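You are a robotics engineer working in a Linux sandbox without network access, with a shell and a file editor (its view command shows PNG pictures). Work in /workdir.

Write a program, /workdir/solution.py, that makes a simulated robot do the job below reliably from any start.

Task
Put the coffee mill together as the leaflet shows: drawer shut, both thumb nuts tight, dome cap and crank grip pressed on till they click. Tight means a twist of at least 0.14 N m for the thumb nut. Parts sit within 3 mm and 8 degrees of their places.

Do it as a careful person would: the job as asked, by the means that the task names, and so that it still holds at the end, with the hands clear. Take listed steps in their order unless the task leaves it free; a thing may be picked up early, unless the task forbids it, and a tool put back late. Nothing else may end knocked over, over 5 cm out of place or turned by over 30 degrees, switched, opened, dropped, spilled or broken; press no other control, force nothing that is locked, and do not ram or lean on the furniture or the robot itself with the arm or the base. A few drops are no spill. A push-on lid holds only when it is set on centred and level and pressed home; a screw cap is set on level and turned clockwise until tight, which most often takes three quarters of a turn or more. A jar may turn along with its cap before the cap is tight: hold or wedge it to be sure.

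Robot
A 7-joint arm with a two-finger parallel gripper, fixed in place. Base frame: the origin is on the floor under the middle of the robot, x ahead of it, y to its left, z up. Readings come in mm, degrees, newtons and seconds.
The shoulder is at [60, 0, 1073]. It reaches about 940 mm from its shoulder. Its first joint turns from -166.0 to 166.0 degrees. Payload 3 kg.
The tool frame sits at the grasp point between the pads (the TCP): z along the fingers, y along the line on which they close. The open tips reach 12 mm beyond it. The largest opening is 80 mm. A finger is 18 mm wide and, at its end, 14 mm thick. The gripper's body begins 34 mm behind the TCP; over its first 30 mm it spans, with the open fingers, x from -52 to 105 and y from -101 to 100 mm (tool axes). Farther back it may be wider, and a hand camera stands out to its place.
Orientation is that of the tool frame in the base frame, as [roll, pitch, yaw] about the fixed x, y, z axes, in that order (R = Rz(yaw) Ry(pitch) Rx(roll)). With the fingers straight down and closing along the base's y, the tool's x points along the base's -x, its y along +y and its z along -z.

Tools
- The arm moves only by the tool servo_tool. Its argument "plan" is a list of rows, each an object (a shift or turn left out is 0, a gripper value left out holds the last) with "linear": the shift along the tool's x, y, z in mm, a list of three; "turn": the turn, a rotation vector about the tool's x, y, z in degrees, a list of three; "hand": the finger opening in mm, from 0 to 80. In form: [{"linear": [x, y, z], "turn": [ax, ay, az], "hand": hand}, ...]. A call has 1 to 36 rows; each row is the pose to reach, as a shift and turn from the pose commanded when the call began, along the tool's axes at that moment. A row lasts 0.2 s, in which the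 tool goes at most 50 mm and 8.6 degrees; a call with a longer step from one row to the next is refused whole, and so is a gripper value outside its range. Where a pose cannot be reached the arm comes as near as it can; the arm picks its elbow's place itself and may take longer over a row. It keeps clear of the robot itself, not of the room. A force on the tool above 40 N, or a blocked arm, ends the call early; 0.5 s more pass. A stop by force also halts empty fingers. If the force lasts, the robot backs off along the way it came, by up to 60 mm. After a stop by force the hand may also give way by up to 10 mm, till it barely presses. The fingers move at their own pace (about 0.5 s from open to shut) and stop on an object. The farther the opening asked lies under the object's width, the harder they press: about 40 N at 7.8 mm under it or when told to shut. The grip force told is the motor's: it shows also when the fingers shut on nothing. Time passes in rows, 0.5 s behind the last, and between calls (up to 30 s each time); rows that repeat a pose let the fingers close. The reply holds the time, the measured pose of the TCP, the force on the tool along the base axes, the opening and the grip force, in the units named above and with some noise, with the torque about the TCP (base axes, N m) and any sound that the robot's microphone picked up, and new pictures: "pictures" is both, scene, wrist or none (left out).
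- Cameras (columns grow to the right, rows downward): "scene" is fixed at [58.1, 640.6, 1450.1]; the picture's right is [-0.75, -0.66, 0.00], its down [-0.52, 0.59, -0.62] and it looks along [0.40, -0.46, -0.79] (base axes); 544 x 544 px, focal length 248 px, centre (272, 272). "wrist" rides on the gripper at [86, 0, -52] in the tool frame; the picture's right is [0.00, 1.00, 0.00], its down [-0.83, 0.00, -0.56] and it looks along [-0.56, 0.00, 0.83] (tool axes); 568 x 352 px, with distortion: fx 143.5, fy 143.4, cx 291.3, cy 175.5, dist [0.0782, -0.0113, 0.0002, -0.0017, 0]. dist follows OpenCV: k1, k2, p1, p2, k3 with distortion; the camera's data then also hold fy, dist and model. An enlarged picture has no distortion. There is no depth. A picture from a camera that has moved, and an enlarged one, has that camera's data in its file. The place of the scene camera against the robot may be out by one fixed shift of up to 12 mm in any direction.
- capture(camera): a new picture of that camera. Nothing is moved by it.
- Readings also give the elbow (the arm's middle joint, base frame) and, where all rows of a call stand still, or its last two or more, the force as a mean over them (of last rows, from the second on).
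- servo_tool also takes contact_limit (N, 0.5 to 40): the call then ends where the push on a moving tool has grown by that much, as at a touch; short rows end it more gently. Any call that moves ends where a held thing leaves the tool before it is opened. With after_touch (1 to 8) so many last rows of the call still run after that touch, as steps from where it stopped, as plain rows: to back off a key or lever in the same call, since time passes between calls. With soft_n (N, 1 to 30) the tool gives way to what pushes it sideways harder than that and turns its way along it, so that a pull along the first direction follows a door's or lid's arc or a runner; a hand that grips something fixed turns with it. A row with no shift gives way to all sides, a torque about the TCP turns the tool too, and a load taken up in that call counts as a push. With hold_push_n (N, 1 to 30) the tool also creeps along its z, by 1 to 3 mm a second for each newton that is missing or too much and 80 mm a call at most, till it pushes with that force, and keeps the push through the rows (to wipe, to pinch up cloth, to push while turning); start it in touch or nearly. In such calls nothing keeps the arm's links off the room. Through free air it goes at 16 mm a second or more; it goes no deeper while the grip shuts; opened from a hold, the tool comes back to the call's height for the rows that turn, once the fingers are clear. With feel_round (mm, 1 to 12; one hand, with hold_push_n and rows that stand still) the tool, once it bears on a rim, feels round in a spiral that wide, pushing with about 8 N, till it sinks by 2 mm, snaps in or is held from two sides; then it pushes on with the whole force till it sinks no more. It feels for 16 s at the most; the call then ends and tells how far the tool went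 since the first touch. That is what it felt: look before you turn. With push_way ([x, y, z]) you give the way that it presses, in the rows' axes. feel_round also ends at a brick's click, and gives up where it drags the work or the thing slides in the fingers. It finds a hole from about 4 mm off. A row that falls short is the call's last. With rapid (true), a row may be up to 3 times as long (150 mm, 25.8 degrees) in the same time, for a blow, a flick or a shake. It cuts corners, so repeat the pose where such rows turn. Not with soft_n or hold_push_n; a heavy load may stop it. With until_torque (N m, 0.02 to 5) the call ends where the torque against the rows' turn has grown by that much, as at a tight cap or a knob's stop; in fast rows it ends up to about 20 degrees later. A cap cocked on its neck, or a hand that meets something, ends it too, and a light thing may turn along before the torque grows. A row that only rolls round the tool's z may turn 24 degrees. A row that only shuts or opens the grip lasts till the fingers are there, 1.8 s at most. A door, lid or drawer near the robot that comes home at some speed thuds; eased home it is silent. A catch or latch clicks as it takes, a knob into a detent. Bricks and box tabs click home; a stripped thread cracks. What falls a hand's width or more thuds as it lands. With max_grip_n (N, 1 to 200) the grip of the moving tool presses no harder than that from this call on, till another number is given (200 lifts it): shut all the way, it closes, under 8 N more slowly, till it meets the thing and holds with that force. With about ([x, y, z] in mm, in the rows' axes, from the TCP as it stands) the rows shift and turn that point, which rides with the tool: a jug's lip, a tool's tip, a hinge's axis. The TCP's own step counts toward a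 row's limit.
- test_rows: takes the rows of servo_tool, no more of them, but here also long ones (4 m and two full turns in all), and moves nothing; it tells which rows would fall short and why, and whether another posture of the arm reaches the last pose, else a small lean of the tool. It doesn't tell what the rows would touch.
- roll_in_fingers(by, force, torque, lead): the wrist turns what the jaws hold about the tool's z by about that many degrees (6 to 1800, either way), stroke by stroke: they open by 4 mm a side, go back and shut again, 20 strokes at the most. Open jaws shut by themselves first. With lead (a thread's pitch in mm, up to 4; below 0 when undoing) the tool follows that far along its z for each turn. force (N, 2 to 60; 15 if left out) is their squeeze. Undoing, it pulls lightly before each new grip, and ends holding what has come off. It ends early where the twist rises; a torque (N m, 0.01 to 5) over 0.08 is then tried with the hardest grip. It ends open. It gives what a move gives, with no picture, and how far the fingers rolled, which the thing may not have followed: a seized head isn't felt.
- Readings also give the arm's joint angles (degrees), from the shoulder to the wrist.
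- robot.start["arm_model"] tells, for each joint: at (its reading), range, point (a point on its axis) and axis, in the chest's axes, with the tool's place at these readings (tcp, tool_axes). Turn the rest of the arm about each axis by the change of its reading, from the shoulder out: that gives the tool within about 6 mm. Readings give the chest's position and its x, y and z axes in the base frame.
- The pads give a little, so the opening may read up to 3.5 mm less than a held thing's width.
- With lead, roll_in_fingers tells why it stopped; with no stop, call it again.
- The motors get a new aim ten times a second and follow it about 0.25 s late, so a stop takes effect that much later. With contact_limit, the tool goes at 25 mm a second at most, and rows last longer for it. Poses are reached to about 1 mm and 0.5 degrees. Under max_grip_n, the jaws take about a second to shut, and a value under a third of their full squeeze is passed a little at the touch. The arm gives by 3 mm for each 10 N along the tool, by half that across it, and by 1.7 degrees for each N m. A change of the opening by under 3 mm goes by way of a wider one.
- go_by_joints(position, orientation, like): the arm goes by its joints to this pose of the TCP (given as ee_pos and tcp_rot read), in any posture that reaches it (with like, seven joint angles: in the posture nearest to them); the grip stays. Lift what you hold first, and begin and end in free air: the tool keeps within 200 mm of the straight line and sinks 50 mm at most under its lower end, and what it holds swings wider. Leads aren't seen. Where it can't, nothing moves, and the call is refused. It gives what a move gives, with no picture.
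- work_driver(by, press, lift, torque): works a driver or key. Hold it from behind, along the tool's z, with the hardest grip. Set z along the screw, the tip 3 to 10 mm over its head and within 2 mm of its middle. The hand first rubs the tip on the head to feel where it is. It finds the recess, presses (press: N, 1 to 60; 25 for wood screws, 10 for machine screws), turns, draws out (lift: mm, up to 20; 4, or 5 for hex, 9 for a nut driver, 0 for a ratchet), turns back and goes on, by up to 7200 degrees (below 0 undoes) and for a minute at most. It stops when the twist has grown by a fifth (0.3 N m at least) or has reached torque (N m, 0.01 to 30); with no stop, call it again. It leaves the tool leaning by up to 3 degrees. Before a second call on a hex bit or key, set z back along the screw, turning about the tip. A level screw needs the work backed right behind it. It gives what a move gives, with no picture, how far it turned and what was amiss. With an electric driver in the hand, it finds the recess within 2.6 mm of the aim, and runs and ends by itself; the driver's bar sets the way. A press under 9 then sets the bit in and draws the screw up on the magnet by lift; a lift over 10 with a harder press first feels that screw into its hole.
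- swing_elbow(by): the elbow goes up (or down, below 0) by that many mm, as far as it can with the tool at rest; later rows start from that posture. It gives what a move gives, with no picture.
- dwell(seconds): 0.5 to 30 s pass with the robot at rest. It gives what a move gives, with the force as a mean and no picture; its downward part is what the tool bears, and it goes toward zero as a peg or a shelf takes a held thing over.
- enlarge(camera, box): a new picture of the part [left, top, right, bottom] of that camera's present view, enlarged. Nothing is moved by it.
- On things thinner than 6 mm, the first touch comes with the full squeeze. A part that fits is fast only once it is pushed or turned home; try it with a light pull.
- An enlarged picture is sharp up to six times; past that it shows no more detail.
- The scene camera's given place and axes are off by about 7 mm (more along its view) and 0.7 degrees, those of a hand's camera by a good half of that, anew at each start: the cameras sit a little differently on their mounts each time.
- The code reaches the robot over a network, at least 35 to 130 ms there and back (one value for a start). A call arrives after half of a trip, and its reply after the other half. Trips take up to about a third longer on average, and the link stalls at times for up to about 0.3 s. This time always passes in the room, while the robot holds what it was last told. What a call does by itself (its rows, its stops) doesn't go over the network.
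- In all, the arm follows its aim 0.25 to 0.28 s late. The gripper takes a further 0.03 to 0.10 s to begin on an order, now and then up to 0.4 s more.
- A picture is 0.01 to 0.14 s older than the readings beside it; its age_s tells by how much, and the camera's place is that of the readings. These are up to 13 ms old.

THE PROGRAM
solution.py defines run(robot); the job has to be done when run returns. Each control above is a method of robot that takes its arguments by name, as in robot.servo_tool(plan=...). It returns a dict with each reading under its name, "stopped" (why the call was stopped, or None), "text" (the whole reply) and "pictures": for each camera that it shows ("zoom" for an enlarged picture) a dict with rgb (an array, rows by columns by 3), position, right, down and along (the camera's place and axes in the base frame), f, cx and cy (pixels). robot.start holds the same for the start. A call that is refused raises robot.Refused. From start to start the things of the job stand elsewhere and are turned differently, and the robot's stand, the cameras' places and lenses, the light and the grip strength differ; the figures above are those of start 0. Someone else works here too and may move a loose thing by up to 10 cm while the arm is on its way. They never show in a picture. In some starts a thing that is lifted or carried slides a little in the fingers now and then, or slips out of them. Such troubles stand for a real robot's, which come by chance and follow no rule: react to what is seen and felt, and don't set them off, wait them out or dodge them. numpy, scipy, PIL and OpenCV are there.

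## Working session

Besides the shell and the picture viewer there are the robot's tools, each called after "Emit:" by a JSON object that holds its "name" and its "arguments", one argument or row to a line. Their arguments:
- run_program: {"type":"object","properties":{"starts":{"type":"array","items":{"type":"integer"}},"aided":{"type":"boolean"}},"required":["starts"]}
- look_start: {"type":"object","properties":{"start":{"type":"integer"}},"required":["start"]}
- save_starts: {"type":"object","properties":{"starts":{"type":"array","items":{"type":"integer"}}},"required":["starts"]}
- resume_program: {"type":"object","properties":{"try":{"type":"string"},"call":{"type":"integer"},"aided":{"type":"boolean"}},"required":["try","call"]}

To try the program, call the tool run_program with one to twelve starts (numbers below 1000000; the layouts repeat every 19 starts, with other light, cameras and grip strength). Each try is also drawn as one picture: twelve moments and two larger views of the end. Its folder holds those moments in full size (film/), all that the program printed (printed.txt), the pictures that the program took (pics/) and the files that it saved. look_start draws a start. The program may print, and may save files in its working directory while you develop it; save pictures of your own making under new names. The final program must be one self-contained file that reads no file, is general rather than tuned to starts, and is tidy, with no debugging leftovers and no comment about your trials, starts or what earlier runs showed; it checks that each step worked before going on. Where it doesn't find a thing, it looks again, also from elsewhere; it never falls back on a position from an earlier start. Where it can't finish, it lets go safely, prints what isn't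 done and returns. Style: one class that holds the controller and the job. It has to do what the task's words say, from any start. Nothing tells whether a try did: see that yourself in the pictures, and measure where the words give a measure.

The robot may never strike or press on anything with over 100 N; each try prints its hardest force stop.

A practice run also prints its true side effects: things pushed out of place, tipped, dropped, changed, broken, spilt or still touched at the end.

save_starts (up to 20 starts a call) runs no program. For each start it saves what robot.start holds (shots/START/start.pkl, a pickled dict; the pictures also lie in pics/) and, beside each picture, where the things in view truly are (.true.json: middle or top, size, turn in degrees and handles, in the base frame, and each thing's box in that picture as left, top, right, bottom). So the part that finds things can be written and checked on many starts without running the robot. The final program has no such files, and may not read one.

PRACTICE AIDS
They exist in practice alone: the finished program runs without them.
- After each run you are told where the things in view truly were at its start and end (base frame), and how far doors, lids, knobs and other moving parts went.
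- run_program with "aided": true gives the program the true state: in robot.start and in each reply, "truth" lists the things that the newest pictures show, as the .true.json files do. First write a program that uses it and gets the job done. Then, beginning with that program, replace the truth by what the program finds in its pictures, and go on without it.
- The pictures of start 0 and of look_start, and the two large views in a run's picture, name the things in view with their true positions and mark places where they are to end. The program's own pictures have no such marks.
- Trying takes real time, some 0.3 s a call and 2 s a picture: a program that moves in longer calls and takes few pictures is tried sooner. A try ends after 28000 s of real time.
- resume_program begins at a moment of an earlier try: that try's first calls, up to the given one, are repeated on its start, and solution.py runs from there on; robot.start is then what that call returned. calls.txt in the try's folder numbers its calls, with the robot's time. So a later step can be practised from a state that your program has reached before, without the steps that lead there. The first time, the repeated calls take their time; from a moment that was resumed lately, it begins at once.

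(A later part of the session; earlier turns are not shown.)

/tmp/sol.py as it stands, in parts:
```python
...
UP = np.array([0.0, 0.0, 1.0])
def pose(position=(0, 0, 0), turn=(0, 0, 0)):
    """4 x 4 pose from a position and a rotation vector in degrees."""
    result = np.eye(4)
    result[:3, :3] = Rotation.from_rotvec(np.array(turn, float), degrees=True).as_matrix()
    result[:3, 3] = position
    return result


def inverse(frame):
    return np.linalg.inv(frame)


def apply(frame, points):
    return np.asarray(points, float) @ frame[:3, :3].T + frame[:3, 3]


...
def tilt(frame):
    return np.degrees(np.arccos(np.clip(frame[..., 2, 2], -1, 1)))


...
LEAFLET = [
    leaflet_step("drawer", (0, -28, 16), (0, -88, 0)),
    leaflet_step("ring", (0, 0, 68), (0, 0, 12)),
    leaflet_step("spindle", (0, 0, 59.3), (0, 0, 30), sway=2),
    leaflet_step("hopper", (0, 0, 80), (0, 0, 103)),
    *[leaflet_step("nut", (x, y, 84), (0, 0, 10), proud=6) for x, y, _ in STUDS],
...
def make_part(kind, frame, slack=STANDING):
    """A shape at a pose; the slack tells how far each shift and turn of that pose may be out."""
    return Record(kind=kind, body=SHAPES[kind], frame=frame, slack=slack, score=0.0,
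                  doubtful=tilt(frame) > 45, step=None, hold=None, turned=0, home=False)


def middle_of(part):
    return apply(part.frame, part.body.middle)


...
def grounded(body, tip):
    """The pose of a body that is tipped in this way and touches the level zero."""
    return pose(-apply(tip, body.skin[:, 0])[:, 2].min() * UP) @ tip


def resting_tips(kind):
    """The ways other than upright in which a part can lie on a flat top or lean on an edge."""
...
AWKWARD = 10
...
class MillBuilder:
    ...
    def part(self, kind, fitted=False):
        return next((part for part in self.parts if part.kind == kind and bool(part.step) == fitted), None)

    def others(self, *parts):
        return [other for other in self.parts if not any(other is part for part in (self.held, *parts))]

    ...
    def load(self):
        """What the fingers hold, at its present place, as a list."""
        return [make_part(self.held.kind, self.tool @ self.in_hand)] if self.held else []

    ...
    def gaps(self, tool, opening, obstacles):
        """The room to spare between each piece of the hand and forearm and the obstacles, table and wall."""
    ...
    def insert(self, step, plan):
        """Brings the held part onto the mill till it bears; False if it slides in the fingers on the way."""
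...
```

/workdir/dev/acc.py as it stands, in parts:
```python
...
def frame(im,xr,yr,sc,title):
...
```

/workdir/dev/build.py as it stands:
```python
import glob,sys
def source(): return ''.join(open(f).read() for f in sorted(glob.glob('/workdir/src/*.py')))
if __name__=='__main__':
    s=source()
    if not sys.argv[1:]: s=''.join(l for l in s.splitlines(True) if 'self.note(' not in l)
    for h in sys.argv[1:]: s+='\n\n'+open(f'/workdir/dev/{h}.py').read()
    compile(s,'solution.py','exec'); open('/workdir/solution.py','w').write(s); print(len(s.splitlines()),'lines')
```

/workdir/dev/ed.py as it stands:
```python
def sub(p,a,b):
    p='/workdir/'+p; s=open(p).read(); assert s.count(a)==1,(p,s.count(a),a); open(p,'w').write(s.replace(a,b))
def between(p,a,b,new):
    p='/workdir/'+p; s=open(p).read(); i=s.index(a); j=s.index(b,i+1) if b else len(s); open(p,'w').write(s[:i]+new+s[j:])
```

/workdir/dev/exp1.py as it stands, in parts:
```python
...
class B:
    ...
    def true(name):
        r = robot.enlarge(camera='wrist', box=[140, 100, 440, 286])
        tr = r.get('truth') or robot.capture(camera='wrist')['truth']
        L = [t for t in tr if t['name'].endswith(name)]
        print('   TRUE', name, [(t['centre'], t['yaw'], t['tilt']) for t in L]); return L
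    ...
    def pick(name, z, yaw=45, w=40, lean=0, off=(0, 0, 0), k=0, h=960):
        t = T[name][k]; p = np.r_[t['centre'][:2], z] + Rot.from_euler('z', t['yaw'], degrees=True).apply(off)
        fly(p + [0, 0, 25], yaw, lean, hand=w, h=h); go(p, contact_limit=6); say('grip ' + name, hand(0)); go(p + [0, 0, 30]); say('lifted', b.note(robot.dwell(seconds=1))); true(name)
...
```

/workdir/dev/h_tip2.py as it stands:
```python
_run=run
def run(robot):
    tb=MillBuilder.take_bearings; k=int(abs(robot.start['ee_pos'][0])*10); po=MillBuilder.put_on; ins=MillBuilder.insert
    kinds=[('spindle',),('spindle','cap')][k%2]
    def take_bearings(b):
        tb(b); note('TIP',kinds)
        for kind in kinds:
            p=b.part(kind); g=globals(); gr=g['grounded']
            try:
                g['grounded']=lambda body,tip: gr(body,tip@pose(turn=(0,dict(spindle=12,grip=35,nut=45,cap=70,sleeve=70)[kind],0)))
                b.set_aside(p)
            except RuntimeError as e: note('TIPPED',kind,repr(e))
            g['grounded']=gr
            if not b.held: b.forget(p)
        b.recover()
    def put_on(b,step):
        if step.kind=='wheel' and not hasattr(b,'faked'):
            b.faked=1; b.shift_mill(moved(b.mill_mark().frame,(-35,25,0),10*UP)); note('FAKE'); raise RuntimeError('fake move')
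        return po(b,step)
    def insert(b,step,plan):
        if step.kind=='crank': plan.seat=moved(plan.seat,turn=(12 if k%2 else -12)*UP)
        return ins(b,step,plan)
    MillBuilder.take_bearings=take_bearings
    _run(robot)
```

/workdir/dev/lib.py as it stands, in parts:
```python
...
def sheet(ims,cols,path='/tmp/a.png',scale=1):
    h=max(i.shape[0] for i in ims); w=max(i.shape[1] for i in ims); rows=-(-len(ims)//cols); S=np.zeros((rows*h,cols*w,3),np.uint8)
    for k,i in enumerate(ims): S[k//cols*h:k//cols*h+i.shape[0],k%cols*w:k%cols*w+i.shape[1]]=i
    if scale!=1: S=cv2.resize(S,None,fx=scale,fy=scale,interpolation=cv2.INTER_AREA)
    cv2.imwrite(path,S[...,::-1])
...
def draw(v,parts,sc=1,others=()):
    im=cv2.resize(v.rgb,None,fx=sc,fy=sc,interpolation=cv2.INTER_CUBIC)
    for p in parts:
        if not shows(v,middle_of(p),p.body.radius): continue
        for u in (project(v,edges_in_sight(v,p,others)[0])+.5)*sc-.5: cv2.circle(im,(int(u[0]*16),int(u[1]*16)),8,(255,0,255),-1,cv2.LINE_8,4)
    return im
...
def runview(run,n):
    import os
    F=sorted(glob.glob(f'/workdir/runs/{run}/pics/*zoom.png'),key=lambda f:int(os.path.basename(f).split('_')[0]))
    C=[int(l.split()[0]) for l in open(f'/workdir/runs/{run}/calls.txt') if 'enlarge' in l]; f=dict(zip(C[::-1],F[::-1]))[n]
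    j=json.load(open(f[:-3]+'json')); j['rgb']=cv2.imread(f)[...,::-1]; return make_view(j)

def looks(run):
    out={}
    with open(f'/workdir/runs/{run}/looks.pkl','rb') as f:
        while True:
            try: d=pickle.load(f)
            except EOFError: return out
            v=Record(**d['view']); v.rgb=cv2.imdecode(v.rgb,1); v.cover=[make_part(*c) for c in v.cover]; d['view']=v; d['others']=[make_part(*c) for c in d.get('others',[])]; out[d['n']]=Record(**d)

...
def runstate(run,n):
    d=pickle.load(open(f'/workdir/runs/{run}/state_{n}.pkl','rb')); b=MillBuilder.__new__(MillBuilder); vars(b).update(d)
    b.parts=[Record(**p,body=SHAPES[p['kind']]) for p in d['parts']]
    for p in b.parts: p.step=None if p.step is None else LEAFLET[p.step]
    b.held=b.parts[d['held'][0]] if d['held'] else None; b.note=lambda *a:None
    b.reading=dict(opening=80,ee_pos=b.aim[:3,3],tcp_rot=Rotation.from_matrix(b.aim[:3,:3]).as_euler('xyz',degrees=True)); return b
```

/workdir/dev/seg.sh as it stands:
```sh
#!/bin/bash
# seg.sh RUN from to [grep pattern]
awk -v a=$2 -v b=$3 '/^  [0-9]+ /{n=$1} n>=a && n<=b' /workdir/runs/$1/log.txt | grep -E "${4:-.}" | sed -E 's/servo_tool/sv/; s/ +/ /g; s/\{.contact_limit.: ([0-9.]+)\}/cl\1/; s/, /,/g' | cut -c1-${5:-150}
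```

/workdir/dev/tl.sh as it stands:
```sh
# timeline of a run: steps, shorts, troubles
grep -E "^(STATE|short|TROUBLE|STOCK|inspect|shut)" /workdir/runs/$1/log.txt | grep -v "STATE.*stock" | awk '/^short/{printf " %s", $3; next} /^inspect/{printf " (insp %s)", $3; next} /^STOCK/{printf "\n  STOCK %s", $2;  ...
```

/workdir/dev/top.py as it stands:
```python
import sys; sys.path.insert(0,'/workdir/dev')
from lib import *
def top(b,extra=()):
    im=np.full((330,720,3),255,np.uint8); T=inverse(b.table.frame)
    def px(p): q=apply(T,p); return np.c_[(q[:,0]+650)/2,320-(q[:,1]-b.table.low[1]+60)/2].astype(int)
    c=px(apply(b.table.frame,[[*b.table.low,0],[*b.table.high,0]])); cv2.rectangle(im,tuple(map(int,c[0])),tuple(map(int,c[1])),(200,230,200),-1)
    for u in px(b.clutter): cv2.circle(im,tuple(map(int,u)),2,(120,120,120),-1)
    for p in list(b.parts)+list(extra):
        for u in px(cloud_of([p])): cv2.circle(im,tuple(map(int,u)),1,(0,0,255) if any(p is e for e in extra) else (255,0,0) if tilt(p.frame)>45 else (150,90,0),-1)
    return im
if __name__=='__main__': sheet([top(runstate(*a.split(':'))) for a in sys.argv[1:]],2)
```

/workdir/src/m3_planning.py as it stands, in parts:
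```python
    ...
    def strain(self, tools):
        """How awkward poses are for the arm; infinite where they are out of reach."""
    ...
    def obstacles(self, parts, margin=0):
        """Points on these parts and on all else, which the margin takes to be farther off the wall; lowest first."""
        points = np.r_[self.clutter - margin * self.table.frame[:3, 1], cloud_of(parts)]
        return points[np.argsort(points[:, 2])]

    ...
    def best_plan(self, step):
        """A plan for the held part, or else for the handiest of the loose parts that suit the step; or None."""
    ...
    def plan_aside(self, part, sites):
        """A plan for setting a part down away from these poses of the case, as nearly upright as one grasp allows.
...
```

View /tmp/a.png

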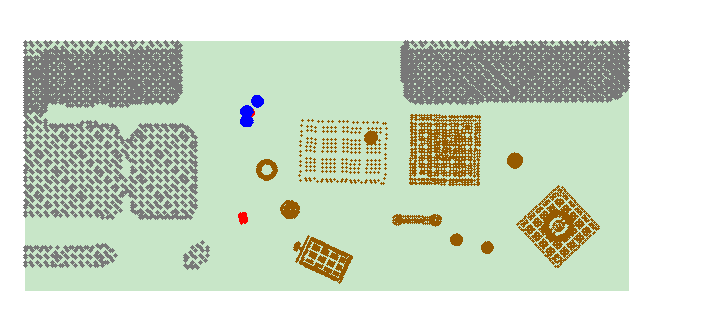

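```bash
cd /workdir && grep -E "truly|block" runs/034_start2/printed.txt | head -2 | cut -c1-300; python3 - <<'E'
import json,glob
for f in glob.glob('/workdir/shots/2/pics/*scene*.true.json'):
    d=json.load(open(f)); d=d if isinstance(d,list) else d.get('things',d)
    print([(t['name'],t.get('centre')) for t in d][:20])
E
```

```text
[('coffee mill case', [616.0, 277.0, 787.0]), ('burr ring', [336.0, 501.0, 750.0]), ('mill spindle', [529.0, 399.0, 807.0]), ('bean hopper', [669.0, 9.0, 769.0]), ('spindle sleeve', [377.0, 318.0, 746.0]), ('setting wheel', [312.0, 412.0, 744.0]), ('mill crank', [477.0, 218.0, 750.0]), ('mill drawer', [288.0, 301.0, 758.0]), ('thumb nut', [538.0, 79.0, 749.0]), ('thumb nut', [505.0, 134.0, 749.0]), ('dome cap', [380.0, 238.0, 748.0]), ('crank grip', [404.0, 162.0, 759.0]), ('parts block', [469.0, 419.0, 747.0])]
```

```bash
cd /workdir && export OMP_NUM_THREADS=1 OPENBLAS_NUM_THREADS=1; cat > /tmp/e.py <<'E'
import sys; sys.path.insert(0,'/workdir/dev')
from ed import *
between('src/m3_planning.py','''        spots = spots[[index for index in np.argsort(efforts)''','''        if part.kind == "spindle":''','''        tips = [np.eye(4)]
        if tilt(part.frame) > 30:
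            tips += sorted((tip for tip in resting_tips(part.kind) if 78 < tilt(tip) < 135), key=tilt)
            off_tall = KDTree(obstacles[obstacles[:, 2] > table.frame[2, 3] + 50, :2]).query(spots[:, :2])[0]
            off_wall = table.high[1] - apply(inverse(table.frame), spots)[:, 1]
            efforts -= np.minimum(np.minimum(off_tall, off_wall), 190) / 2
        spots = spots[[index for index in np.argsort(efforts) if rooms[index] > 0][:12:3]]
''')
E
python3 /tmp/e.py; cat > /tmp/t.py <<'E'
import sys,re; sys.path.insert(0,'/workdir/dev')
from top import *
# simulate: toppled cap at the cap step, how many regrasps till a plan onto the mill exists
for r in sys.argv[1:]:
  n=int(re.findall(r'STATE (\d+) cap',open(f'/workdir/runs/{r}/log.txt').read())[0]); b=runstate(r,n); p=b.part('cap'); f0=p.frame[:3,3].copy(); step=[s for s in LEAFLET if s.kind=='cap'][0]; out=[]
  for yaw,t in ((0,90),(90,90),(180,90),(270,90),(0,180)):
    p.frame=pose(f0,yaw*UP)@grounded(p.body,pose(turn=(0,t,0))); s=''
    for k in range(6):
        pl=b.best_plan(step)
        if pl and (k or b.strain(pl.place)<AWKWARD): s+=f'ok{tilt(p.frame):.0f}'; break
        try: pl=b.plan_aside(p,[b.part('case').frame])
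        except RuntimeError: s+='NONE'; break
        p.frame=pl.rest; s+=f'{tilt(p.frame):.0f}>'
    out.append(s)
  print(r,out,flush=True)
E
python3 /tmp/t.py 038_start400 038_start403 037_start304 037_start310 037_start314 > /tmp/o1 & python3 /tmp/t.py 038_start406 038_start408 037_start315 037_start320 037_start322 > /tmp/o2; wait; cat /tmp/o1 /tmp/o2
```

```text
038_start400 ['ok90', 'ok90', 'ok90', '0>ok0', '90>ok90']
038_start403 ['0>ok0', 'NONE', 'ok90', '0>ok0', '90>ok90']
037_start304 ['ok90', 'NONE', '0>ok0', '0>ok0', '90>ok90']
037_start310 ['0>ok0', 'NONE', 'ok90', 'NONE', '90>90>ok90']
037_start314 ['ok90', 'ok90', 'ok90', '0>ok0', '90>ok90']
038_start406 ['NONE', 'NONE', '0>ok0', 'NONE', 'NONE']
038_start408 ['ok90', 'ok90', 'ok90', '0>ok0', '90>ok90']
037_start315 ['ok90', 'ok90', 'ok90', 'ok90', '90>ok90']
037_start320 ['NONE', 'NONE', 'ok90', 'NONE', '90>ok90']
037_start322 ['ok90', 'ok90', '0>ok0', '0>ok0', '110>90>ok90']
```

```bash
cd /workdir && export OMP_NUM_THREADS=1 OPENBLAS_NUM_THREADS=1; sed -i "s/kinds=\[('spindle',),.*/kinds=[('cap','nut'),('grip','cap'),('sleeve','cap'),('spindle','cap')][k%4]/" dev/h_tip2.py; python3 dev/build.py && python3 dev/tidy.py | head -3; python3 dev/build.py h_log h_a h_tip2
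```

```text
1904 lines
unused def __init__
unused globals {'_'}
undefined set()
2003 lines
```

Emit:
{"name": "run_program", "arguments": {
  "starts": [411,414,399,402,407,412],
  "aided": true
}}

```text
start 411: the program ran to its end; ended at 1700 s after 1218 calls; force stops 0; side effects: none; picture: runs/040_start411/film.png
truly, at the start (base frame, mm): coffee mill case middle [548.0, 345.0, 787.0], turned 130.0 degrees; burr ring middle [221.0, 370.0, 750.0], turned 81.0 degrees; mill spindle middle [441.0, 472.0, 807.0], turned -57.0 degrees; bean hopper middle [667.0, 225.0, 769.0], turned -123.0 degrees; mill crank middle [559.0, 151.0, 750.0], turned -76.0 degrees; mill drawer middle [403.0, 243.0, 758.0], turned 140.0 degrees; thumb nut middle [357.0, 337.0, 749.0], turned -133.0 degrees; thumb nut middle [580.0, 47.0, 749.0], turned -36.0 degrees; dome cap middle [307.0, 419.0, 748.0], turned -60.0 degrees
truly, at the end (base frame, mm): coffee mill case middle [488.0, 305.0, 787.0], turned -47.0 degrees; burr ring middle [488.0, 306.0, 818.0], turned 48.0 degrees; mill spindle middle [489.0, 305.0, 862.0], turned -72.0 degrees; bean hopper middle [489.0, 305.0, 849.0], turned -47.0 degrees; setting wheel middle [490.0, 305.0, 895.0], turned -142.0 degrees; mill crank middle [516.0, 278.0, 907.0], turned -47.0 degrees; mill drawer middle [469.0, 287.0, 774.0], turned -47.0 degrees; thumb nut middle [423.0, 307.0, 833.0], turned -172.0 degrees; thumb nut middle [553.0, 304.0, 833.0], turned -59.0 degrees; dome cap middle [490.0, 305.0, 924.0], turned -56.0 degrees; crank grip middle [542.0, 250.0, 920.0], turned -3.0 degrees; leaflet middle [702.0, 402.0, 888.0], turned -44.0 degrees; parts block middle [386.0, 502.0, 747.0],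 turned -57.0 degrees; light switch rocker middle [838.0, 343.0, 1193.0], turned to 7.0 degrees (shut -7.0, open 7.0)
truly, parts that move: light switch rocker turns from -7 (shut) to 7 (open) degrees: 7 at the start, 7 to 7 on the way, 7 at the end
The coffee mill is put together.

start 414: the program ran to its end; ended at 1306 s after 1124 calls; force stops 0; side effects: none; picture: runs/040_start414/film.png
truly, at the start (base frame, mm): coffee mill case middle [529.0, 263.0, 787.0], turned 56.0 degrees; burr ring middle [578.0, 386.0, 750.0], turned -159.0 degrees; mill spindle middle [473.0, 487.0, 807.0], turned -58.0 degrees; bean hopper middle [687.0, 59.0, 769.0], turned -36.0 degrees; spindle sleeve middle [500.0, 533.0, 746.0], turned -24.0 degrees; setting wheel middle [332.0, 435.0, 744.0], turned 28.0 degrees; mill crank middle [381.0, 214.0, 750.0], turned -92.0 degrees; mill drawer middle [312.0, 319.0, 758.0], turned -39.0 degrees; thumb nut middle [568.0, 98.0, 749.0], turned -122.0 degrees; thumb nut middle [572.0, 4.0, 749.0], turned -138.0 degrees; dome cap middle [354.0, 536.0, 762.0], turned -45.0 degrees; crank grip middle [212.0, 370.0, 759.0], turned -46.0 degrees
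truly, at the end (base frame, mm): coffee mill case middle [576.0, 238.0, 787.0], turned -74.0 degrees; burr ring middle [576.0, 238.0, 818.0], turned -172.0 degrees; mill spindle middle [193.0, 550.0, 758.0], turned -92.0 degrees; bean hopper middle [687.0, 59.0, 769.0], turned -36.0 degrees; spindle sleeve middle [500.0, 533.0, 746.0], turned -24.0 degrees; setting wheel middle [332.0, 435.0, 744.0], turned 28.0 degrees; mill crank middle [381.0, 214.0, 750.0], turned -92.0 degrees; mill drawer middle [550.0, 230.0, 774.0], turned -74.0 degrees; thumb nut middle [568.0, 98.0, 749.0], turned -122.0 degrees; thumb nut middle [572.0, 4.0, 749.0], turned -138.0 degrees; dome cap middle [416.0, 500.0, 762.0], turned -42.0 degrees; crank grip middle [212.0, 370.0, 759.0], turned -46.0 degrees; parts block middle [418.0, 518.0, 747.0], turned -58.0 degrees; leaflet middle [776.0, 336.0, 888.0], turned -46.0 degrees
truly, parts that move: light switch rocker turns from -7 (shut) to 7 (open) degrees: 7 at the start, 7 to 7 on the way, 7 at the end
Fitting the drawer: the case left the fingers.
Fitting the spindle: the hand cannot get at the spindle.
Fitting the spindle: the hand cannot get at the spindle.
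Fitting the spindle: the hand cannot get at the spindle.
Fitting the spindle: the hand cannot get at the spindle.
Fitting the spindle: the hand cannot get at the spindle.
Fitting the spindle: the hand cannot get at the spindle.
Fitting the spindle: the hand cannot get at the spindle.
Fitting the spindle: the hand cannot get at the spindle.
Fitting the spindle: the hand cannot get at the spindle.
Fitting the spindle: the hand cannot get at the spindle.
Fitting the spindle: the hand cannot get at the spindle.
Fitting the spindle: the hand cannot get at the spindle.
Stopped: 12 attempts failed. Not done: spindle, hopper, thumb nut, thumb nut, sleeve, setting wheel, crank, dome cap, crank grip.

start 399: the program ran to its end; ended at 1593 s after 1114 calls; force stops 0; side effects: none; picture: runs/040_start399/film.png
truly, at the start (base frame, mm): coffee mill case middle [591.0, 372.0, 787.0], turned -140.0 degrees; burr ring middle [426.0, 588.0, 759.0], turned 63.0 degrees; mill spindle middle [452.0, 500.0, 807.0], turned -47.0 degrees; bean hopper middle [700.0, 155.0, 769.0], turned 4.0 degrees; spindle sleeve middle [358.0, 673.0, 746.0], turned 65.0 degrees; setting wheel middle [521.0, 474.0, 744.0], turned -46.0 degrees; mill crank middle [546.0, 215.0, 750.0], turned -112.0 degrees; mill drawer middle [228.0, 466.0, 758.0], turned -58.0 degrees; thumb nut middle [392.0, 329.0, 749.0], turned -73.0 degrees; thumb nut middle [455.0, 185.0, 749.0], turned -44.0 degrees; dome cap middle [277.0, 573.0, 748.0], turned 17.0 degrees; crank grip middle [474.0, 653.0, 759.0], turned 35.0 degrees; parts block middle [392.0, 519.0, 747.0], turned -47.0 degrees; leaflet middle [785.0, 397.0, 888.0], turned -44.0 degrees
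truly, at the end (base frame, mm): coffee mill case middle [530.0, 351.0, 787.0], turned -62.0 degrees; burr ring middle [530.0, 352.0, 818.0], turned 5.0 degrees; mill spindle middle [530.0, 350.0, 861.0], turned 115.0 degrees; bean hopper middle [530.0, 351.0, 849.0], turned -62.0 degrees; setting wheel middle [531.0, 350.0, 895.0], turned -62.0 degrees; mill crank middle [548.0, 316.0, 906.0], turned -63.0 degrees; mill drawer middle [506.0, 338.0, 774.0], turned -62.0 degrees; thumb nut middle [468.0, 370.0, 833.0], turned -5.0 degrees; thumb nut middle [592.0, 332.0, 833.0], turned -81.0 degrees; dome cap middle [531.0, 350.0, 925.0], turned 60.0 degrees; crank grip middle [566.0, 282.0, 919.0], turned 4.0 degrees; parts block middle [392.0, 519.0, 747.0], turned -47.0 degrees; leaflet middle [785.0, 397.0, 888.0], turned -44.0 degrees
truly, parts that move: light switch rocker turns from -7 (shut) to 7 (open) degrees: 7 at the start, 7 to 7 on the way, 7 at the end
The coffee mill is put together.

start 402: the program ran to its end; ended at 1459 s after 1118 calls; force stops 0; side effects: none; picture: runs/040_start402/film.png
truly, at the start (base frame, mm): coffee mill case middle [712.0, 430.0, 787.0], turned 110.0 degrees; burr ring middle [543.0, 332.0, 750.0], turned -82.0 degrees; mill spindle middle [616.0, 538.0, 807.0], turned -51.0 degrees; bean hopper middle [839.0, 244.0, 769.0], turned -139.0 degrees; spindle sleeve middle [678.0, 620.0, 746.0], turned 82.0 degrees; setting wheel middle [433.0, 652.0, 744.0], turned -170.0 degrees; mill crank middle [673.0, 250.0, 750.0], turned 27.0 degrees; mill drawer middle [450.0, 398.0, 758.0], turned -82.0 degrees; thumb nut middle [745.0, 207.0, 749.0], turned 55.0 degrees; thumb nut middle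 [591.0, 369.0, 749.0], turned 131.0 degrees; dome cap middle [563.0, 515.0, 762.0], turned 75.0 degrees; crank grip middle [435.0, 509.0, 759.0], turned -127.0 degrees
truly, at the end (base frame, mm): coffee mill case middle [653.0, 391.0, 787.0], turned -33.0 degrees; burr ring middle [654.0, 390.0, 818.0], turned -84.0 degrees; mill spindle middle [654.0, 390.0, 861.0], turned -69.0 degrees; bean hopper middle [654.0, 390.0, 849.0], turned 147.0 degrees; setting wheel middle [655.0, 390.0, 895.0], turned 156.0 degrees; mill crank middle [687.0, 369.0, 907.0], turned -33.0 degrees; mill drawer middle [639.0, 368.0, 774.0], turned -33.0 degrees; thumb nut middle [717.0, 404.0, 833.0], turned 44.0 degrees; thumb nut middle [590.0, 377.0, 833.0], turned 122.0 degrees; dome cap middle [656.0, 389.0, 924.0], turned 57.0 degrees; crank grip middle [719.0, 348.0, 920.0], turned -160.0 degrees; parts block middle [558.0, 561.0, 747.0], turned -51.0 degrees; leaflet middle [918.0, 474.0, 888.0], turned -44.0 degrees
truly, parts that move: light switch rocker turns from -7 (shut) to 7 (open) degrees: 7 at the start, 7 to 7 on the way, 7 at the end
Fitting the sleeve: there is no room for the hand.
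The coffee mill is put together.

start 407: the program ran to its end; ended at 2112 s after 1629 calls; force stops 0; side effects: none; picture: runs/040_start407/film.png
truly, at the start (base frame, mm): coffee mill case middle [446.0, 292.0, 787.0], turned 129.0 degrees; burr ring middle [340.0, 665.0, 750.0], turned -85.0 degrees; mill spindle middle [478.0, 552.0, 807.0], turned -44.0 degrees; bean hopper middle [632.0, 180.0, 769.0], turned -22.0 degrees; setting wheel middle [140.0, 594.0, 744.0], turned 68.0 degrees; mill crank middle [583.0, 344.0, 750.0], turned -53.0 degrees; mill drawer middle [275.0, 385.0, 758.0], turned 49.0 degrees; thumb nut middle [501.0, 136.0, 749.0], turned -126.0 degrees; thumb nut middle [408.0, 153.0, 749.0], turned 93.0 degrees; dome cap middle [497.0, 592.0, 748.0], turned 160.0 degrees; crank grip middle [308.0, 459.0, 759.0], turned -122.0 degrees; leaflet middle [712.0, 394.0, 888.0], turned -45.0 degrees; parts block middle [418.0, 569.0, 747.0], turned -44.0 degrees; light switch rocker middle [838.0, 343.0, 1193.0], turned to 7.0 degrees (shut -7.0, open 7.0)
truly, at the end (base frame, mm): coffee mill case middle [447.0, 350.0, 787.0], turned -54.0 degrees; burr ring middle [447.0, 350.0, 818.0], turned -109.0 degrees; mill spindle middle [447.0, 349.0, 861.0], turned -58.0 degrees; bean hopper middle [447.0, 349.0, 849.0], turned 126.0 degrees; setting wheel middle [447.0, 348.0, 895.0], turned 29.0 degrees; mill crank middle [470.0, 318.0, 907.0], turned -53.0 degrees; mill drawer middle [424.0, 334.0, 774.0], turned -55.0 degrees; thumb nut middle [382.0, 360.0, 833.0], turned 152.0 degrees; dome cap middle [570.0, 571.0, 748.0], turned -103.0 degrees; crank grip middle [126.0, 493.0, 752.0], turned -153.0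 degrees; parts block middle [371.0, 576.0, 747.0], turned -41.0 degrees; leaflet middle [719.0, 400.0, 888.0], turned -45.0 degrees
truly, parts that move: light switch rocker turns from -7 (shut) to 7 (open) degrees: 7 at the start, 7 to 7 on the way, 7 at the end
Fitting the dome cap: there is no room for the hand.
Fitting the dome cap: the fingers missed the dome cap.
Fitting the dome cap: there is no room for the hand.
Fitting the dome cap: there is no room for the hand.
Fitting the dome cap: there is no room for the hand.
Fitting the dome cap: there is no room for the hand.
Fitting the dome cap: there is no room for the hand.
Fitting the dome cap: the hand cannot get at the dome cap.
Fitting the dome cap: there is no room for the hand.
Fitting the dome cap: there is no room for the hand.
Fitting the dome cap: the hand cannot get at the dome cap.
Fitting the dome cap: there is no room for the hand.
Stopped: 12 attempts failed. Not done: dome cap, crank grip.

start 412: the program ran to its end; ended at 1655 s after 1195 calls; force stops 0; side effects: none; picture: runs/040_start412/film.png
truly, at the start (base frame, mm): coffee mill case middle [479.0, 488.0, 787.0], turned 141.0 degrees; burr ring middle [263.0, 737.0, 750.0], turned -64.0 degrees; mill spindle middle [399.0, 584.0, 807.0], turned -50.0 degrees; bean hopper middle [676.0, 289.0, 769.0], turned 168.0 degrees; spindle sleeve middle [422.0, 699.0, 746.0], turned -41.0 degrees; setting wheel middle [347.0, 779.0, 744.0], turned 166.0 degrees; mill crank middle [515.0, 244.0, 750.0], turned -66.0 degrees; mill drawer middle [279.0, 430.0, 758.0], turned 153.0 degrees; thumb nut middle [488.0, 335.0, 749.0], turned 86.0 degrees; thumb nut middle [451.0, 365.0, 749.0], turned -129.0 degrees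; dome cap middle [155.0, 617.0, 748.0], turned -4.0 degrees; crank grip middle [177.0, 546.0, 759.0], turned -103.0 degrees
truly, at the end (base frame, mm): coffee mill case middle [319.0, 405.0, 787.0], turned 142.0 degrees; burr ring middle [319.0, 406.0, 818.0], turned -56.0 degrees; mill spindle middle [318.0, 406.0, 861.0], turned -60.0 degrees; bean hopper middle [318.0, 406.0, 849.0], turned -38.0 degrees; setting wheel middle [318.0, 407.0, 895.0], turned -142.0 degrees; mill crank middle [288.0, 430.0, 907.0], turned 141.0 degrees; mill drawer middle [335.0, 427.0, 774.0], turned 142.0 degrees; thumb nut middle [254.0, 398.0, 833.0], turned 88.0 degrees; thumb nut middle [383.0, 413.0, 833.0], turned -147.0 degrees; dome cap middle [318.0, 407.0, 925.0], turned -23.0 degrees; crank grip middle [258.0, 454.0, 919.0], turned -111.0 degrees; parts block middle [340.0, 607.0, 747.0], turned -50.0 degrees; leaflet middle [712.0, 472.0, 888.0], turned -45.0 degrees
truly, parts that move: light switch rocker turns from -7 (shut) to 7 (open) degrees: 7 at the start, 7 to 7 on the way, 7 at the end
The coffee mill is put together.
```

```bash
cd /workdir && export OMP_NUM_THREADS=1 OPENBLAS_NUM_THREADS=1; grep -E "^(TIP|examine)" runs/040_start407/log.txt; sh dev/tl.sh 040_start407 | cut -c1-130 | head -32; grep -n "TOUCH\|HEARD\|stop" runs/040_start407/log.txt | head -8 | sed -E 's/ +/ /g' | cut -c1-140; python3 - <<'E'
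import sys; sys.path.insert(0,'/workdir/dev')
from top import *
last={}
for n,d in looks('040_start407').items():
    for t in d.truth:
        if t['name'] in('parts block','leaflet','dome cap') and 'centre' in t and (t['name'] not in last or norm(np.subtract(last[t['name']],t['centre']))>2): last[t['name']]=t['centre']; print(n,t['name'],t['centre'],t['tilt'])
import re
n=int(re.findall(r'STATE (\d+) cap',open(f'/workdir/runs/040_start407/log.txt').read())[0]); n2=int(re.findall(r'STATE (\d+) spindle',open(f'/workdir/runs/040_start414/log.txt').read())[1])
sheet([top(runstate('040_start407',n)),top(runstate('040_start414',n2))],2,scale=.8)
E
```

```text
TIP ('grip', 'cap')
examine grip 0.17 [-6.34  3.53 -1.08] 35.00 45.00
TIPPED grip RuntimeError('the crank grip is not where it was')
TIPPED cap RuntimeError('the hand cannot get at the dome cap')
examine cap 0.51 [-1.27 19.54 -2.47] 80.09 90.00
examine cap 0.41 [4.66 0.86 1.77] 90.25 90.92

  STOCK 63
  STOCK 173 gri 0.59/t79 
STATE 173 drawer -1.74
shut -0.08 (insp 0.53)
STATE 228 ring -0.11 (insp 0.87)
STATE 259 spindle 0.44 (insp 0.58)
STATE 286 hopper 0.63 (insp 0.75)
STATE 317 nut 5.61 (insp 0.75)
STATE 558 nut 8.20 5.95 (insp 0.71)
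STATE 809 sleeve -0.20 (insp 0.86)
STATE 839 wheel 0.01 (insp 0.75)
STATE 867 crank -1.26 (insp 0.57)
STATE 896 cap
TROUBLE 897 cap RuntimeError('there is no room for the hand') require < poses_over < examine < put_on
  STOCK 958 gri 0.59/t78 
STATE 958 cap
TROUBLE 970 cap RuntimeError('the fingers missed the dome cap') grip < pick_up < put_on
  STOCK 1036 gri 0.57/t79 
STATE 1036 cap
TROUBLE 1037 cap RuntimeError('there is no room for the hand') require < poses_over < examine < put_on
  STOCK 1103 gri 0.60/t78 
STATE 1103 cap
TROUBLE 1104 cap RuntimeError('there is no room for the hand') require < poses_over < examine < put_on
  STOCK 1164 gri 0.61/t78 
STATE 1164 cap
TROUBLE 1165 cap RuntimeError('there is no room for the hand') require < poses_over < examine < put_on
  STOCK 1228 gri 0.60/t79 
STATE 1228 cap
TROUBLE 1229 cap RuntimeError('there is no room for the hand') require < poses_over < examine < put_on
  STOCK 1298 gri 0.60/t79 
STATE 1298 cap
31: 79 servo_tool 19 {'contact_limit': 4} 95.00 [133.4, 492.8, 769.8] F [-0.1, -0.4, 0.4] M -0.03 o 25.50 q 101 32 -17 123 2 43 -58 row 15: 
149: 209 servo_tool 36 {'contact_limit': 3} 302.90 [336.3, 265.1, 790.4] F [-0.5, 0.4, 0.3] M 0.07 o 56.20 q 32 14 4 159 -36 1 34 row 12: TO
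161: 220 servo_tool 8 {'contact_limit': 3} 339.70 [384.9, 304.8, 790.7] F [-0.5, -1.0, 0.1] M 0.00 o 28.30 q 23 20 14 148 -32 8 30 row 6: TO
233: 280 servo_tool 25 {'contact_limit': 5} 421.80 [446.4, 353.2, 906.3] F [-0.6, -1.0, 0.3] M 0.00 o 7.20 q 27 11 16 132 -5 37 31 row 24: T
267: 310 servo_tool 4 {'contact_limit': 5} 489.10 [447.0, 351.8, 868.0] F [-0.4, -0.2, -3.0] M 0.02 o 55.90 q 30 32 28 112 -52 82 -27 row 3:
302: 339 servo_tool 11 {'contact_limit': 5} 528.30 [511.2, 344.8, 849.9] F [-0.1, -0.3, 1.2] M 0.00 o 19.70 q 12 27 25 118 -14 43 25 row 7: 
303: 340 servo_tool 7 {'contact_limit': 5} 529.70 [511.2, 344.8, 849.9] F [0.0, 0.7, 0.4] M 0.02 o 19.70 q 12 27 25 118 -14 43 25 row 4: TOU
575: 580 servo_tool 12 {'contact_limit': 5} 824.30 [386.8, 359.6, 853.7] F [-0.4, 0.6, -0.7] M 0.01 o 19.60 q 11 17 37 136 -37 38 -49 row 5:
67 dome cap [497.0, 592.0, 748.0] 0
67 parts block [418.0, 569.0, 747.0] 0
177 leaflet [712.0, 394.0, 888.0] 0
1364 dome cap [570.0, 571.0, 748.0] 0
1364 leaflet [718.0, 401.0, 889.0] 1
1364 parts block [371.0, 576.0, 747.0] 0
1560 leaflet [722.0, 403.0, 890.0] 2
```

```bash
cd /workdir && dev/seg.sh 040_start407 958 975 . 170; grep -E "track [0-9]+ (cap|block)|STOCK" runs/040_start407/log.txt | sed -E 's/ +/ /g' | cut -c1-120 | head -14; dev/seg.sh 040_start407 1352 1368 . 150
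```

```text
 959 sv 3 1326.20 [433.3,233.7,973.5] F [0.7,-0.4,0.7] M 0.01 o 79.40 q 18 -14 14 152 13 32 -30 
 960 sv 10 1328.90 [498.5,567.6,972.9] F [0.9,-0.2,0.1] M -0.03 o 79.40 q 39 30 17 97 -29 44 55 
 961 sv 2 1330.00 [500.8,565.2,973.2] F [-0.1,-0.4,0.2] M -0.01 o 79.40 q 38 30 18 97 -28 43 55 
 962 sv 6 1331.80 [500.3,561.0,794.8] F [-0.2,-0.6,-0.7] M 0.04 o 79.40 q 44 46 9 96 -37 27 64 
 track 963 cap 1 True 0.58 [0.92 0.64 0.01] [-0. -0. 0.]
 964 sv 2 1333.00 [502.1,565.1,794.9] F [-0.1,0.0,-0.5] M 0.00 o 79.40 q 44 47 9 95 -37 28 64 
 965 sv 15 cl4 1336.60 [502.5,568.0,755.8] F [-0.1,0.0,-0.5] M 0.00 o 79.40 q 46 52 7 92 -38 26 66 
 966 sv 28 1343.00 [502.8,567.2,755.5] F [-0.8,0.7,0.3] M 0.00 o 20.50 q 46 52 7 92 -38 26 66 
 968 sv 2 1344.10 [502.3,566.1,755.9] F [0.3,0.6,-0.1] M -0.04 o 20.80 q 46 52 7 92 -38 25 66 
 969 sv 3 1345.50 [502.4,566.4,754.9] F [0.5,0.2,-0.4] M -0.02 o 0.00 q 45 52 7 92 -38 25 66 
 970 sv 3 1347.20 [502.4,566.4,754.9] F [-0.2,-0.6,-0.2] M -0.01 o 80.10 q 45 52 7 92 -38 25 66 
TROUBLE 970 cap RuntimeError('the fingers missed the dome cap') grip < pick_up < put_on
 971 sv 3 1348.30 [502.4,566.4,754.9] F [0.1,-0.3,0.7] M 0.02 o 80.10 q 45 52 7 92 -38 25 66 
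 972 sv 9 cl15 1350.80 [503.3,566.8,785.1] F [-0.1,-0.9,1.1] M -0.02 o 80.10 q 44 49 8 94 -37 27 64 
 973 sv 3 1352.00 [503.2,566.8,785.1] F [0.7,-0.1,1.1] M 0.00 o 80.10 q 44 49 8 94 -37 27 64 
 974 sv 6 1353.80 [499.3,567.2,972.9] F [-0.7,-0.3,0.1] M -0.02 o 80.10 q 40 30 16 97 -27 43 54 
 975 sv 2 1354.80 [503.3,567.1,972.6] F [-0.9,0.7,-0.3] M 0.00 o 80.10 q 40 30 16 96 -27 43 54 
STOCK 63 cas 0.46 hop 0.72 blo 0.66 dra 0.57 cra 0.52 spi 0.50 gri 0.67 whe 0.60 rin 0.57 nut 0.66 nut 0.62 sle 0.61 cap
 track 173 block 48 True 0.68 [-0.17 0.04 -0.09] [-0. -0. 0.01]
STOCK 173 cas 0.46 hop 0.71 blo 0.68 dra 0.54 cra 0.53 spi 0.50 whe 0.63 rin 0.56 nut 0.64 nut 0.63 sle 0.61 gri 0.59/t7
 track 958 block 44 True 0.70 [ 0.08 0.16 -0.08] [-0. -0. 0.01]
 track 958 cap 44 True 0.52 [ 0.15 0.12 -0.13] [-0. 0. 0.09]
STOCK 958 cas 0.57 blo 0.70 gri 0.59/t78 cap 0.52 
 track 963 cap 1 True 0.58 [0.92 0.64 0.01] [-0. -0. 0.]
 track 1036 block 47 False 0.02 [0. 0. 0.] [0. 0. 0.]
 track 1036 cap 47 False 0.03 [0. 0. 0.] [0. 0. 0.]
STOCK 1036 cas 0.57 gri 0.57/t79 blo 0.73 cap 0.34 
 track 1103 block 47 True 0.72 [-0.16 -0.02 -0.02] [-0. -0.01 0. ]
 track 1103 cap 47 True 0.35 [-0.06 -0.17 0.04] [ 0. -0. 0.1]
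STOCK 1103 cas 0.57 gri 0.60/t78 blo 0.72 cap 0.35 
 track 1164 block 44 True 0.70 [-0.14 0.15 -0.16] [-0.01 -0.01 0.04]
 1354 sv 13 1762.30 [435.7,233.4,974.5] F [-0.1,-0.7,0.5] M -0.03 o 80.10 q 24 -13 8 152 10 32 -28 
 track 1360 hopper 44 True 0.59 [ 0.06 -0. 0.07] [-0. 0.01 -0.03]
 track 1360 grip 44 True 0.59 [ 0.21 0.38 -0.77] [0.68 0.44 0.52]
 track 1360 block 44 True 0.71 [ 0.07 0.04 -0.11] [-0. -0.01 0.06]
 track 1360 cap 44 True 0.30 [ 0.97 0.21 -0.16] [ 0. -0. -0.07]
STOCK 1360 cas 0.57 gri 0.59/t78 blo 0.71 cap 0.29/t80 
STATE 1360 stock
STATE 1360 cap
 1361 sv 3 1794.30 [435.8,233.4,974.5] F [0.6,0.0,0.4] M 0.00 o 80.10 q 24 -13 8 152 10 32 -28 
 1362 sv 9 1796.80 [534.4,497.2,975.5] F [0.4,0.5,0.3] M 0.01 o 80.10 q 34 30 15 91 -9 60 -1 
 1363 sv 4 1798.20 [536.5,498.9,890.6] F [-0.7,0.0,-0.1] M 0.02 o 80.10 q 35 37 14 93 -11 51 1 
 track 1364 cap 1 False 0.13 [0. 0. 0.] [0. 0. 0.]
 track 1364 cap 1 False 0.13 [0. 0. 0.] [0. 0. 0.]
 track 1364 cap 1 True 0.45 [-0.87 1.01 0.01] [0. 0. 4.21]
 track 1364 cap 1 True 0.45 [-0.07 -0.05 0.01] [0. 0. 0.29]
 track 1364 cap 1 True 0.34 [-0.54 0.89 -0. ] [ 0. -0. -0.79]
 track 1364 cap 1 True 0.33 [ 0.02 -0.02 -0. ] [ 0. -0. -0.09]
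 track 1364 cap 1 False 0.19 [0. 0. 0.] [0. 0. 0.]
 track 1364 cap 1 False 0.19 [0. 0. 0.] [0. 0. 0.]
 track 1364 cap 1 True 0.51 [-0.51 1.47 -0. ] [0. 0. 4.62]
 track 1364 cap 1 True 0.51 [ 0.01 0.01 -0. ] [0. 0. 0.15]
 track 1364 cap 1 False 0.18 [0. 0. 0.] [0. 0. 0.]
 track 1364 cap 1 False 0.18 [0. 0. 0.] [0. 0. 0.]
 track 1364 cap 1 False 0.20 [0. 0. 0.] [0. 0. 0.]
 track 1364 cap 1 False 0.20 [0. 0. 0.] [0. 0. 0.]
 track 1364 cap 1 False 0.25 [0. 0. 0.] [0. 0. 0.]
 track 1364 cap 1 False 0.25 [0. 0. 0.] [0. 0. 0.]
 track 1364 cap 1 False 0.24 [0. 0. 0.] [0. 0. 0.]
 track 1364 cap 1 False 0.14 [0. 0. 0.] [0. 0. 0.]
 track 1364 cap 1 False 0.20 [0. 0. 0.] [0. 0. 0.]
 track 1364 cap 1 False 0.20 [0. 0. 0.] [0. 0. 0.]
 track 1364 cap 1 False 0.12 [0. 0. 0.] [0. 0. 0.]
 track 1364 cap 1 False 0.12 [0. 0. 0.] [0. 0. 0.]
examine cap 0.51 [-1.27 19.54 -2.47] 80.09 90.00
TROUBLE 1364 cap RuntimeError('the hand cannot get at the dome cap') plan_aside < set_aside < put_on
 1365 sv 3 1829.50 [536.6,498.9,890.9] F [-0.5,-0.8,0.1] M 0.00 o 80.10 q 35 37 14 93 -11 51 1 
 1366 sv 9 cl15 1832.00 [537.2,498.5,920.8] F [-0.1,0.2,-0.5] M 0.01 o 80.10 q 34 35 14 93 -10 54 0 
 1367 sv 3 1833.20 [537.2,498.5,920.7] F [0.2,0.6,-0.1] M -0.03 o 80.10 q 34 35 14 93 -10 54 0 
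 1368 sv 3 1834.50 [537.1,496.6,973.5] F [-0.5,0.3,-0.2] M 0.00 o 80.10 q 34 31 15 91 -9 60 -1 
```

View /tmp/a.png

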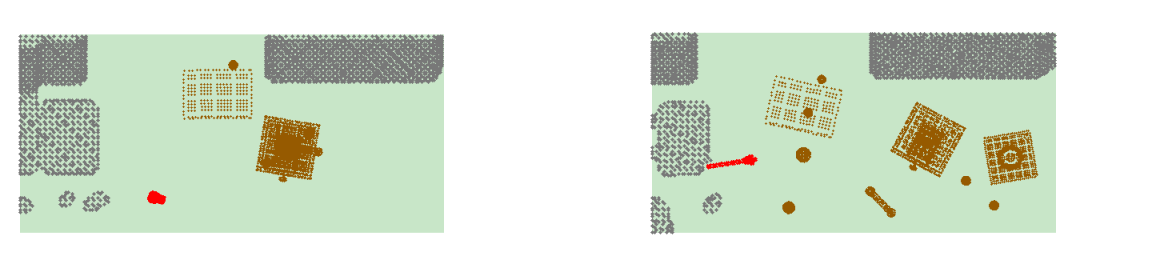

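```bash
cd /workdir && export OMP_NUM_THREADS=1 OPENBLAS_NUM_THREADS=1; ls runs/040_start407/pics | wc -l; for r in 037_start217 035_start103; do n=$(grep -E "STATE [0-9]+ cap" runs/$r/log.txt | head -1 | cut -d' ' -f2); dev/seg.sh $r $((n+4)) $((n+14)) . 120; done; python3 - <<'E'
import sys; sys.path.insert(0,'/workdir/dev')
from lib import *
r='040_start407'; L=looks(r); b=runstate(r,958); ims=[draw(L[963].view,[make_part('cap',L[963].after)])[::-1,::-1]]
try:
    v=runview(r,967); ims.append(v.rgb[::-1,::-1])
except Exception as e: print(repr(e))
step=[s for s in LEAFLET if s.kind=='cap'][0]; pl=b.best_plan(step); T=inverse(b.table.frame)
print(pl.cost,pl.opening,pl.offset[:3,3],'\n',T@pl.pick,apply(T,middle_of(pl.part)),b.table.high,(inverse(pl.pick)@pl.part.frame)[:3,3]); print(b.gaps(pl.pick@pl.offset,80,b.obstacles(b.others())))
sheet(ims,2)
E
```

```text
1620
 1948 sv 2 3358.20 [500.1,564.7,796.2] F [-0.3,0.0,-0.1] M -0.02 o 79.90 q 66 47 -14 97 -4 23 46 
 1949 sv 15 cl4 3361.70 [501.6,566.4,758.8] F [1.0,0.0,-0.7] M 0.02 o 79.90 q 66 52 -14 94 -3 21 46 
 1950 sv 30 3368.30 [501.5,566.8,758.7] F [0.1,-0.4,0.3] M -0.02 o 20.50 q 66 52 -14 94 -3 21 46 
 1952 sv 2 3369.30 [501.0,566.0,758.1] F [0.7,1.5,0.1] M -0.01 o 20.50 q 66 52 -14 95 -3 21 46 
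 1953 sv 3 3370.70 [501.0,566.0,758.0] F [0.2,0.3,-0.7] M 0.00 o 17.10 q 65 52 -14 94 -3 21 46 
 1954 sv 7 3372.60 [500.1,565.0,781.4] F [0.7,-0.2,-0.6] M -0.01 o 17.10 q 66 49 -14 96 -4 23 46 
hyp 0.14 0.67 [-8.75 -0.01 1.85] [-0.04 -0. -0.01]
 hold 1955 cap 0.67 [-8.75 -0.05 1.85] [-0.05 -0. 0.02] true-est [-0.56 0.16 -0.75] tilt 0 0.40
 1956 sv 8 3375.10 [499.2,567.2,980.4] F [0.8,-0.9,-0.1] M -0.04 o 17.10 q 69 29 -17 97 -4 42 43 
 1957 sv 12 3378.10 [418.2,277.1,976.8] F [0.4,0.9,0.2] M -0.03 o 17.10 q 48 -12 -13 151 22 32 -72 
 863 sv 2 1222.10 [505.5,566.9,796.2] F [-1.1,-0.1,0.1] M 0.02 o 80.30 q 55 47 -3 96 -21 24 53 
 864 sv 15 cl4 1225.70 [505.2,567.0,755.2] F [0.2,-0.6,-1.2] M 0.00 o 80.30 q 55 52 -4 93 -21 22 54 
 865 sv 30 1232.70 [505.4,567.2,755.7] F [1.1,0.3,-0.3] M 0.01 o 20.80 q 55 52 -4 93 -21 22 54 
 867 sv 2 1233.90 [505.4,567.2,755.7] F [-0.2,0.0,-0.2] M 0.03 o 20.70 q 55 52 -4 93 -21 22 54 
 868 sv 3 1235.30 [505.8,567.2,756.1] F [1.7,-0.3,0.2] M 0.01 o 17.80 q 55 52 -4 93 -21 22 54 
 869 sv 7 1237.30 [505.5,567.2,780.6] F [-0.6,0.2,0.2] M -0.01 o 17.80 q 55 49 -3 95 -21 23 53 
hyp 0.14 0.69 [-8.45 0.12 1.7 ] [-0.04 -0.81 0.02]
 hold 870 cap 0.69 [-8.57 0. 1.74] [-0.03 -0.81 0.01] true-est [ 1.36 0.05 -1.81] tilt 0 0.92
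 871 sv 8 1240.00 [505.6,565.8,977.8] F [0.4,-0.4,-0.4] M 0.01 o 17.80 q 53 28 1 97 -16 41 46 
 872 sv 9 1242.50 [436.3,349.2,978.0] F [-0.2,0.7,-0.6] M -0.01 o 17.80 q 47 -3 -4 142 -20 29 51 
 track 873 hopper 1 True 0.63 [-0.22 0.06 0.07] [ 0. 0. -0.09]
hyp 0.56 0.63 [-0.87 -0.04 0.67] [-0.05 -0.28 0.03]
 hold 874 cap 0.56 [0.01 0.07 0.01] [ 0.01 -0. -0.01] true-est [ 1.36 -0.14 -2.26] tilt 1 0.30
13.178333616942787 80 [  0.  -27.1   0. ] 
 [[ -0.45  -0.88   0.15 -68.81]
 [ -0.84   0.47   0.27 766.16]
 [ -0.31   0.    -0.95  15.19]
 [  0.     0.     0.     1.  ]] [-66.93 769.68   8.31] [458.21 844.29] [ 0.94 -0.   15.83]
[ 1.9   6.02  6.07  7.7  14.2  13.3  13.17 16.59 21.97 10.71 34.55  9.12 36.51 28.   28.   28.   28.   28.  ]
```

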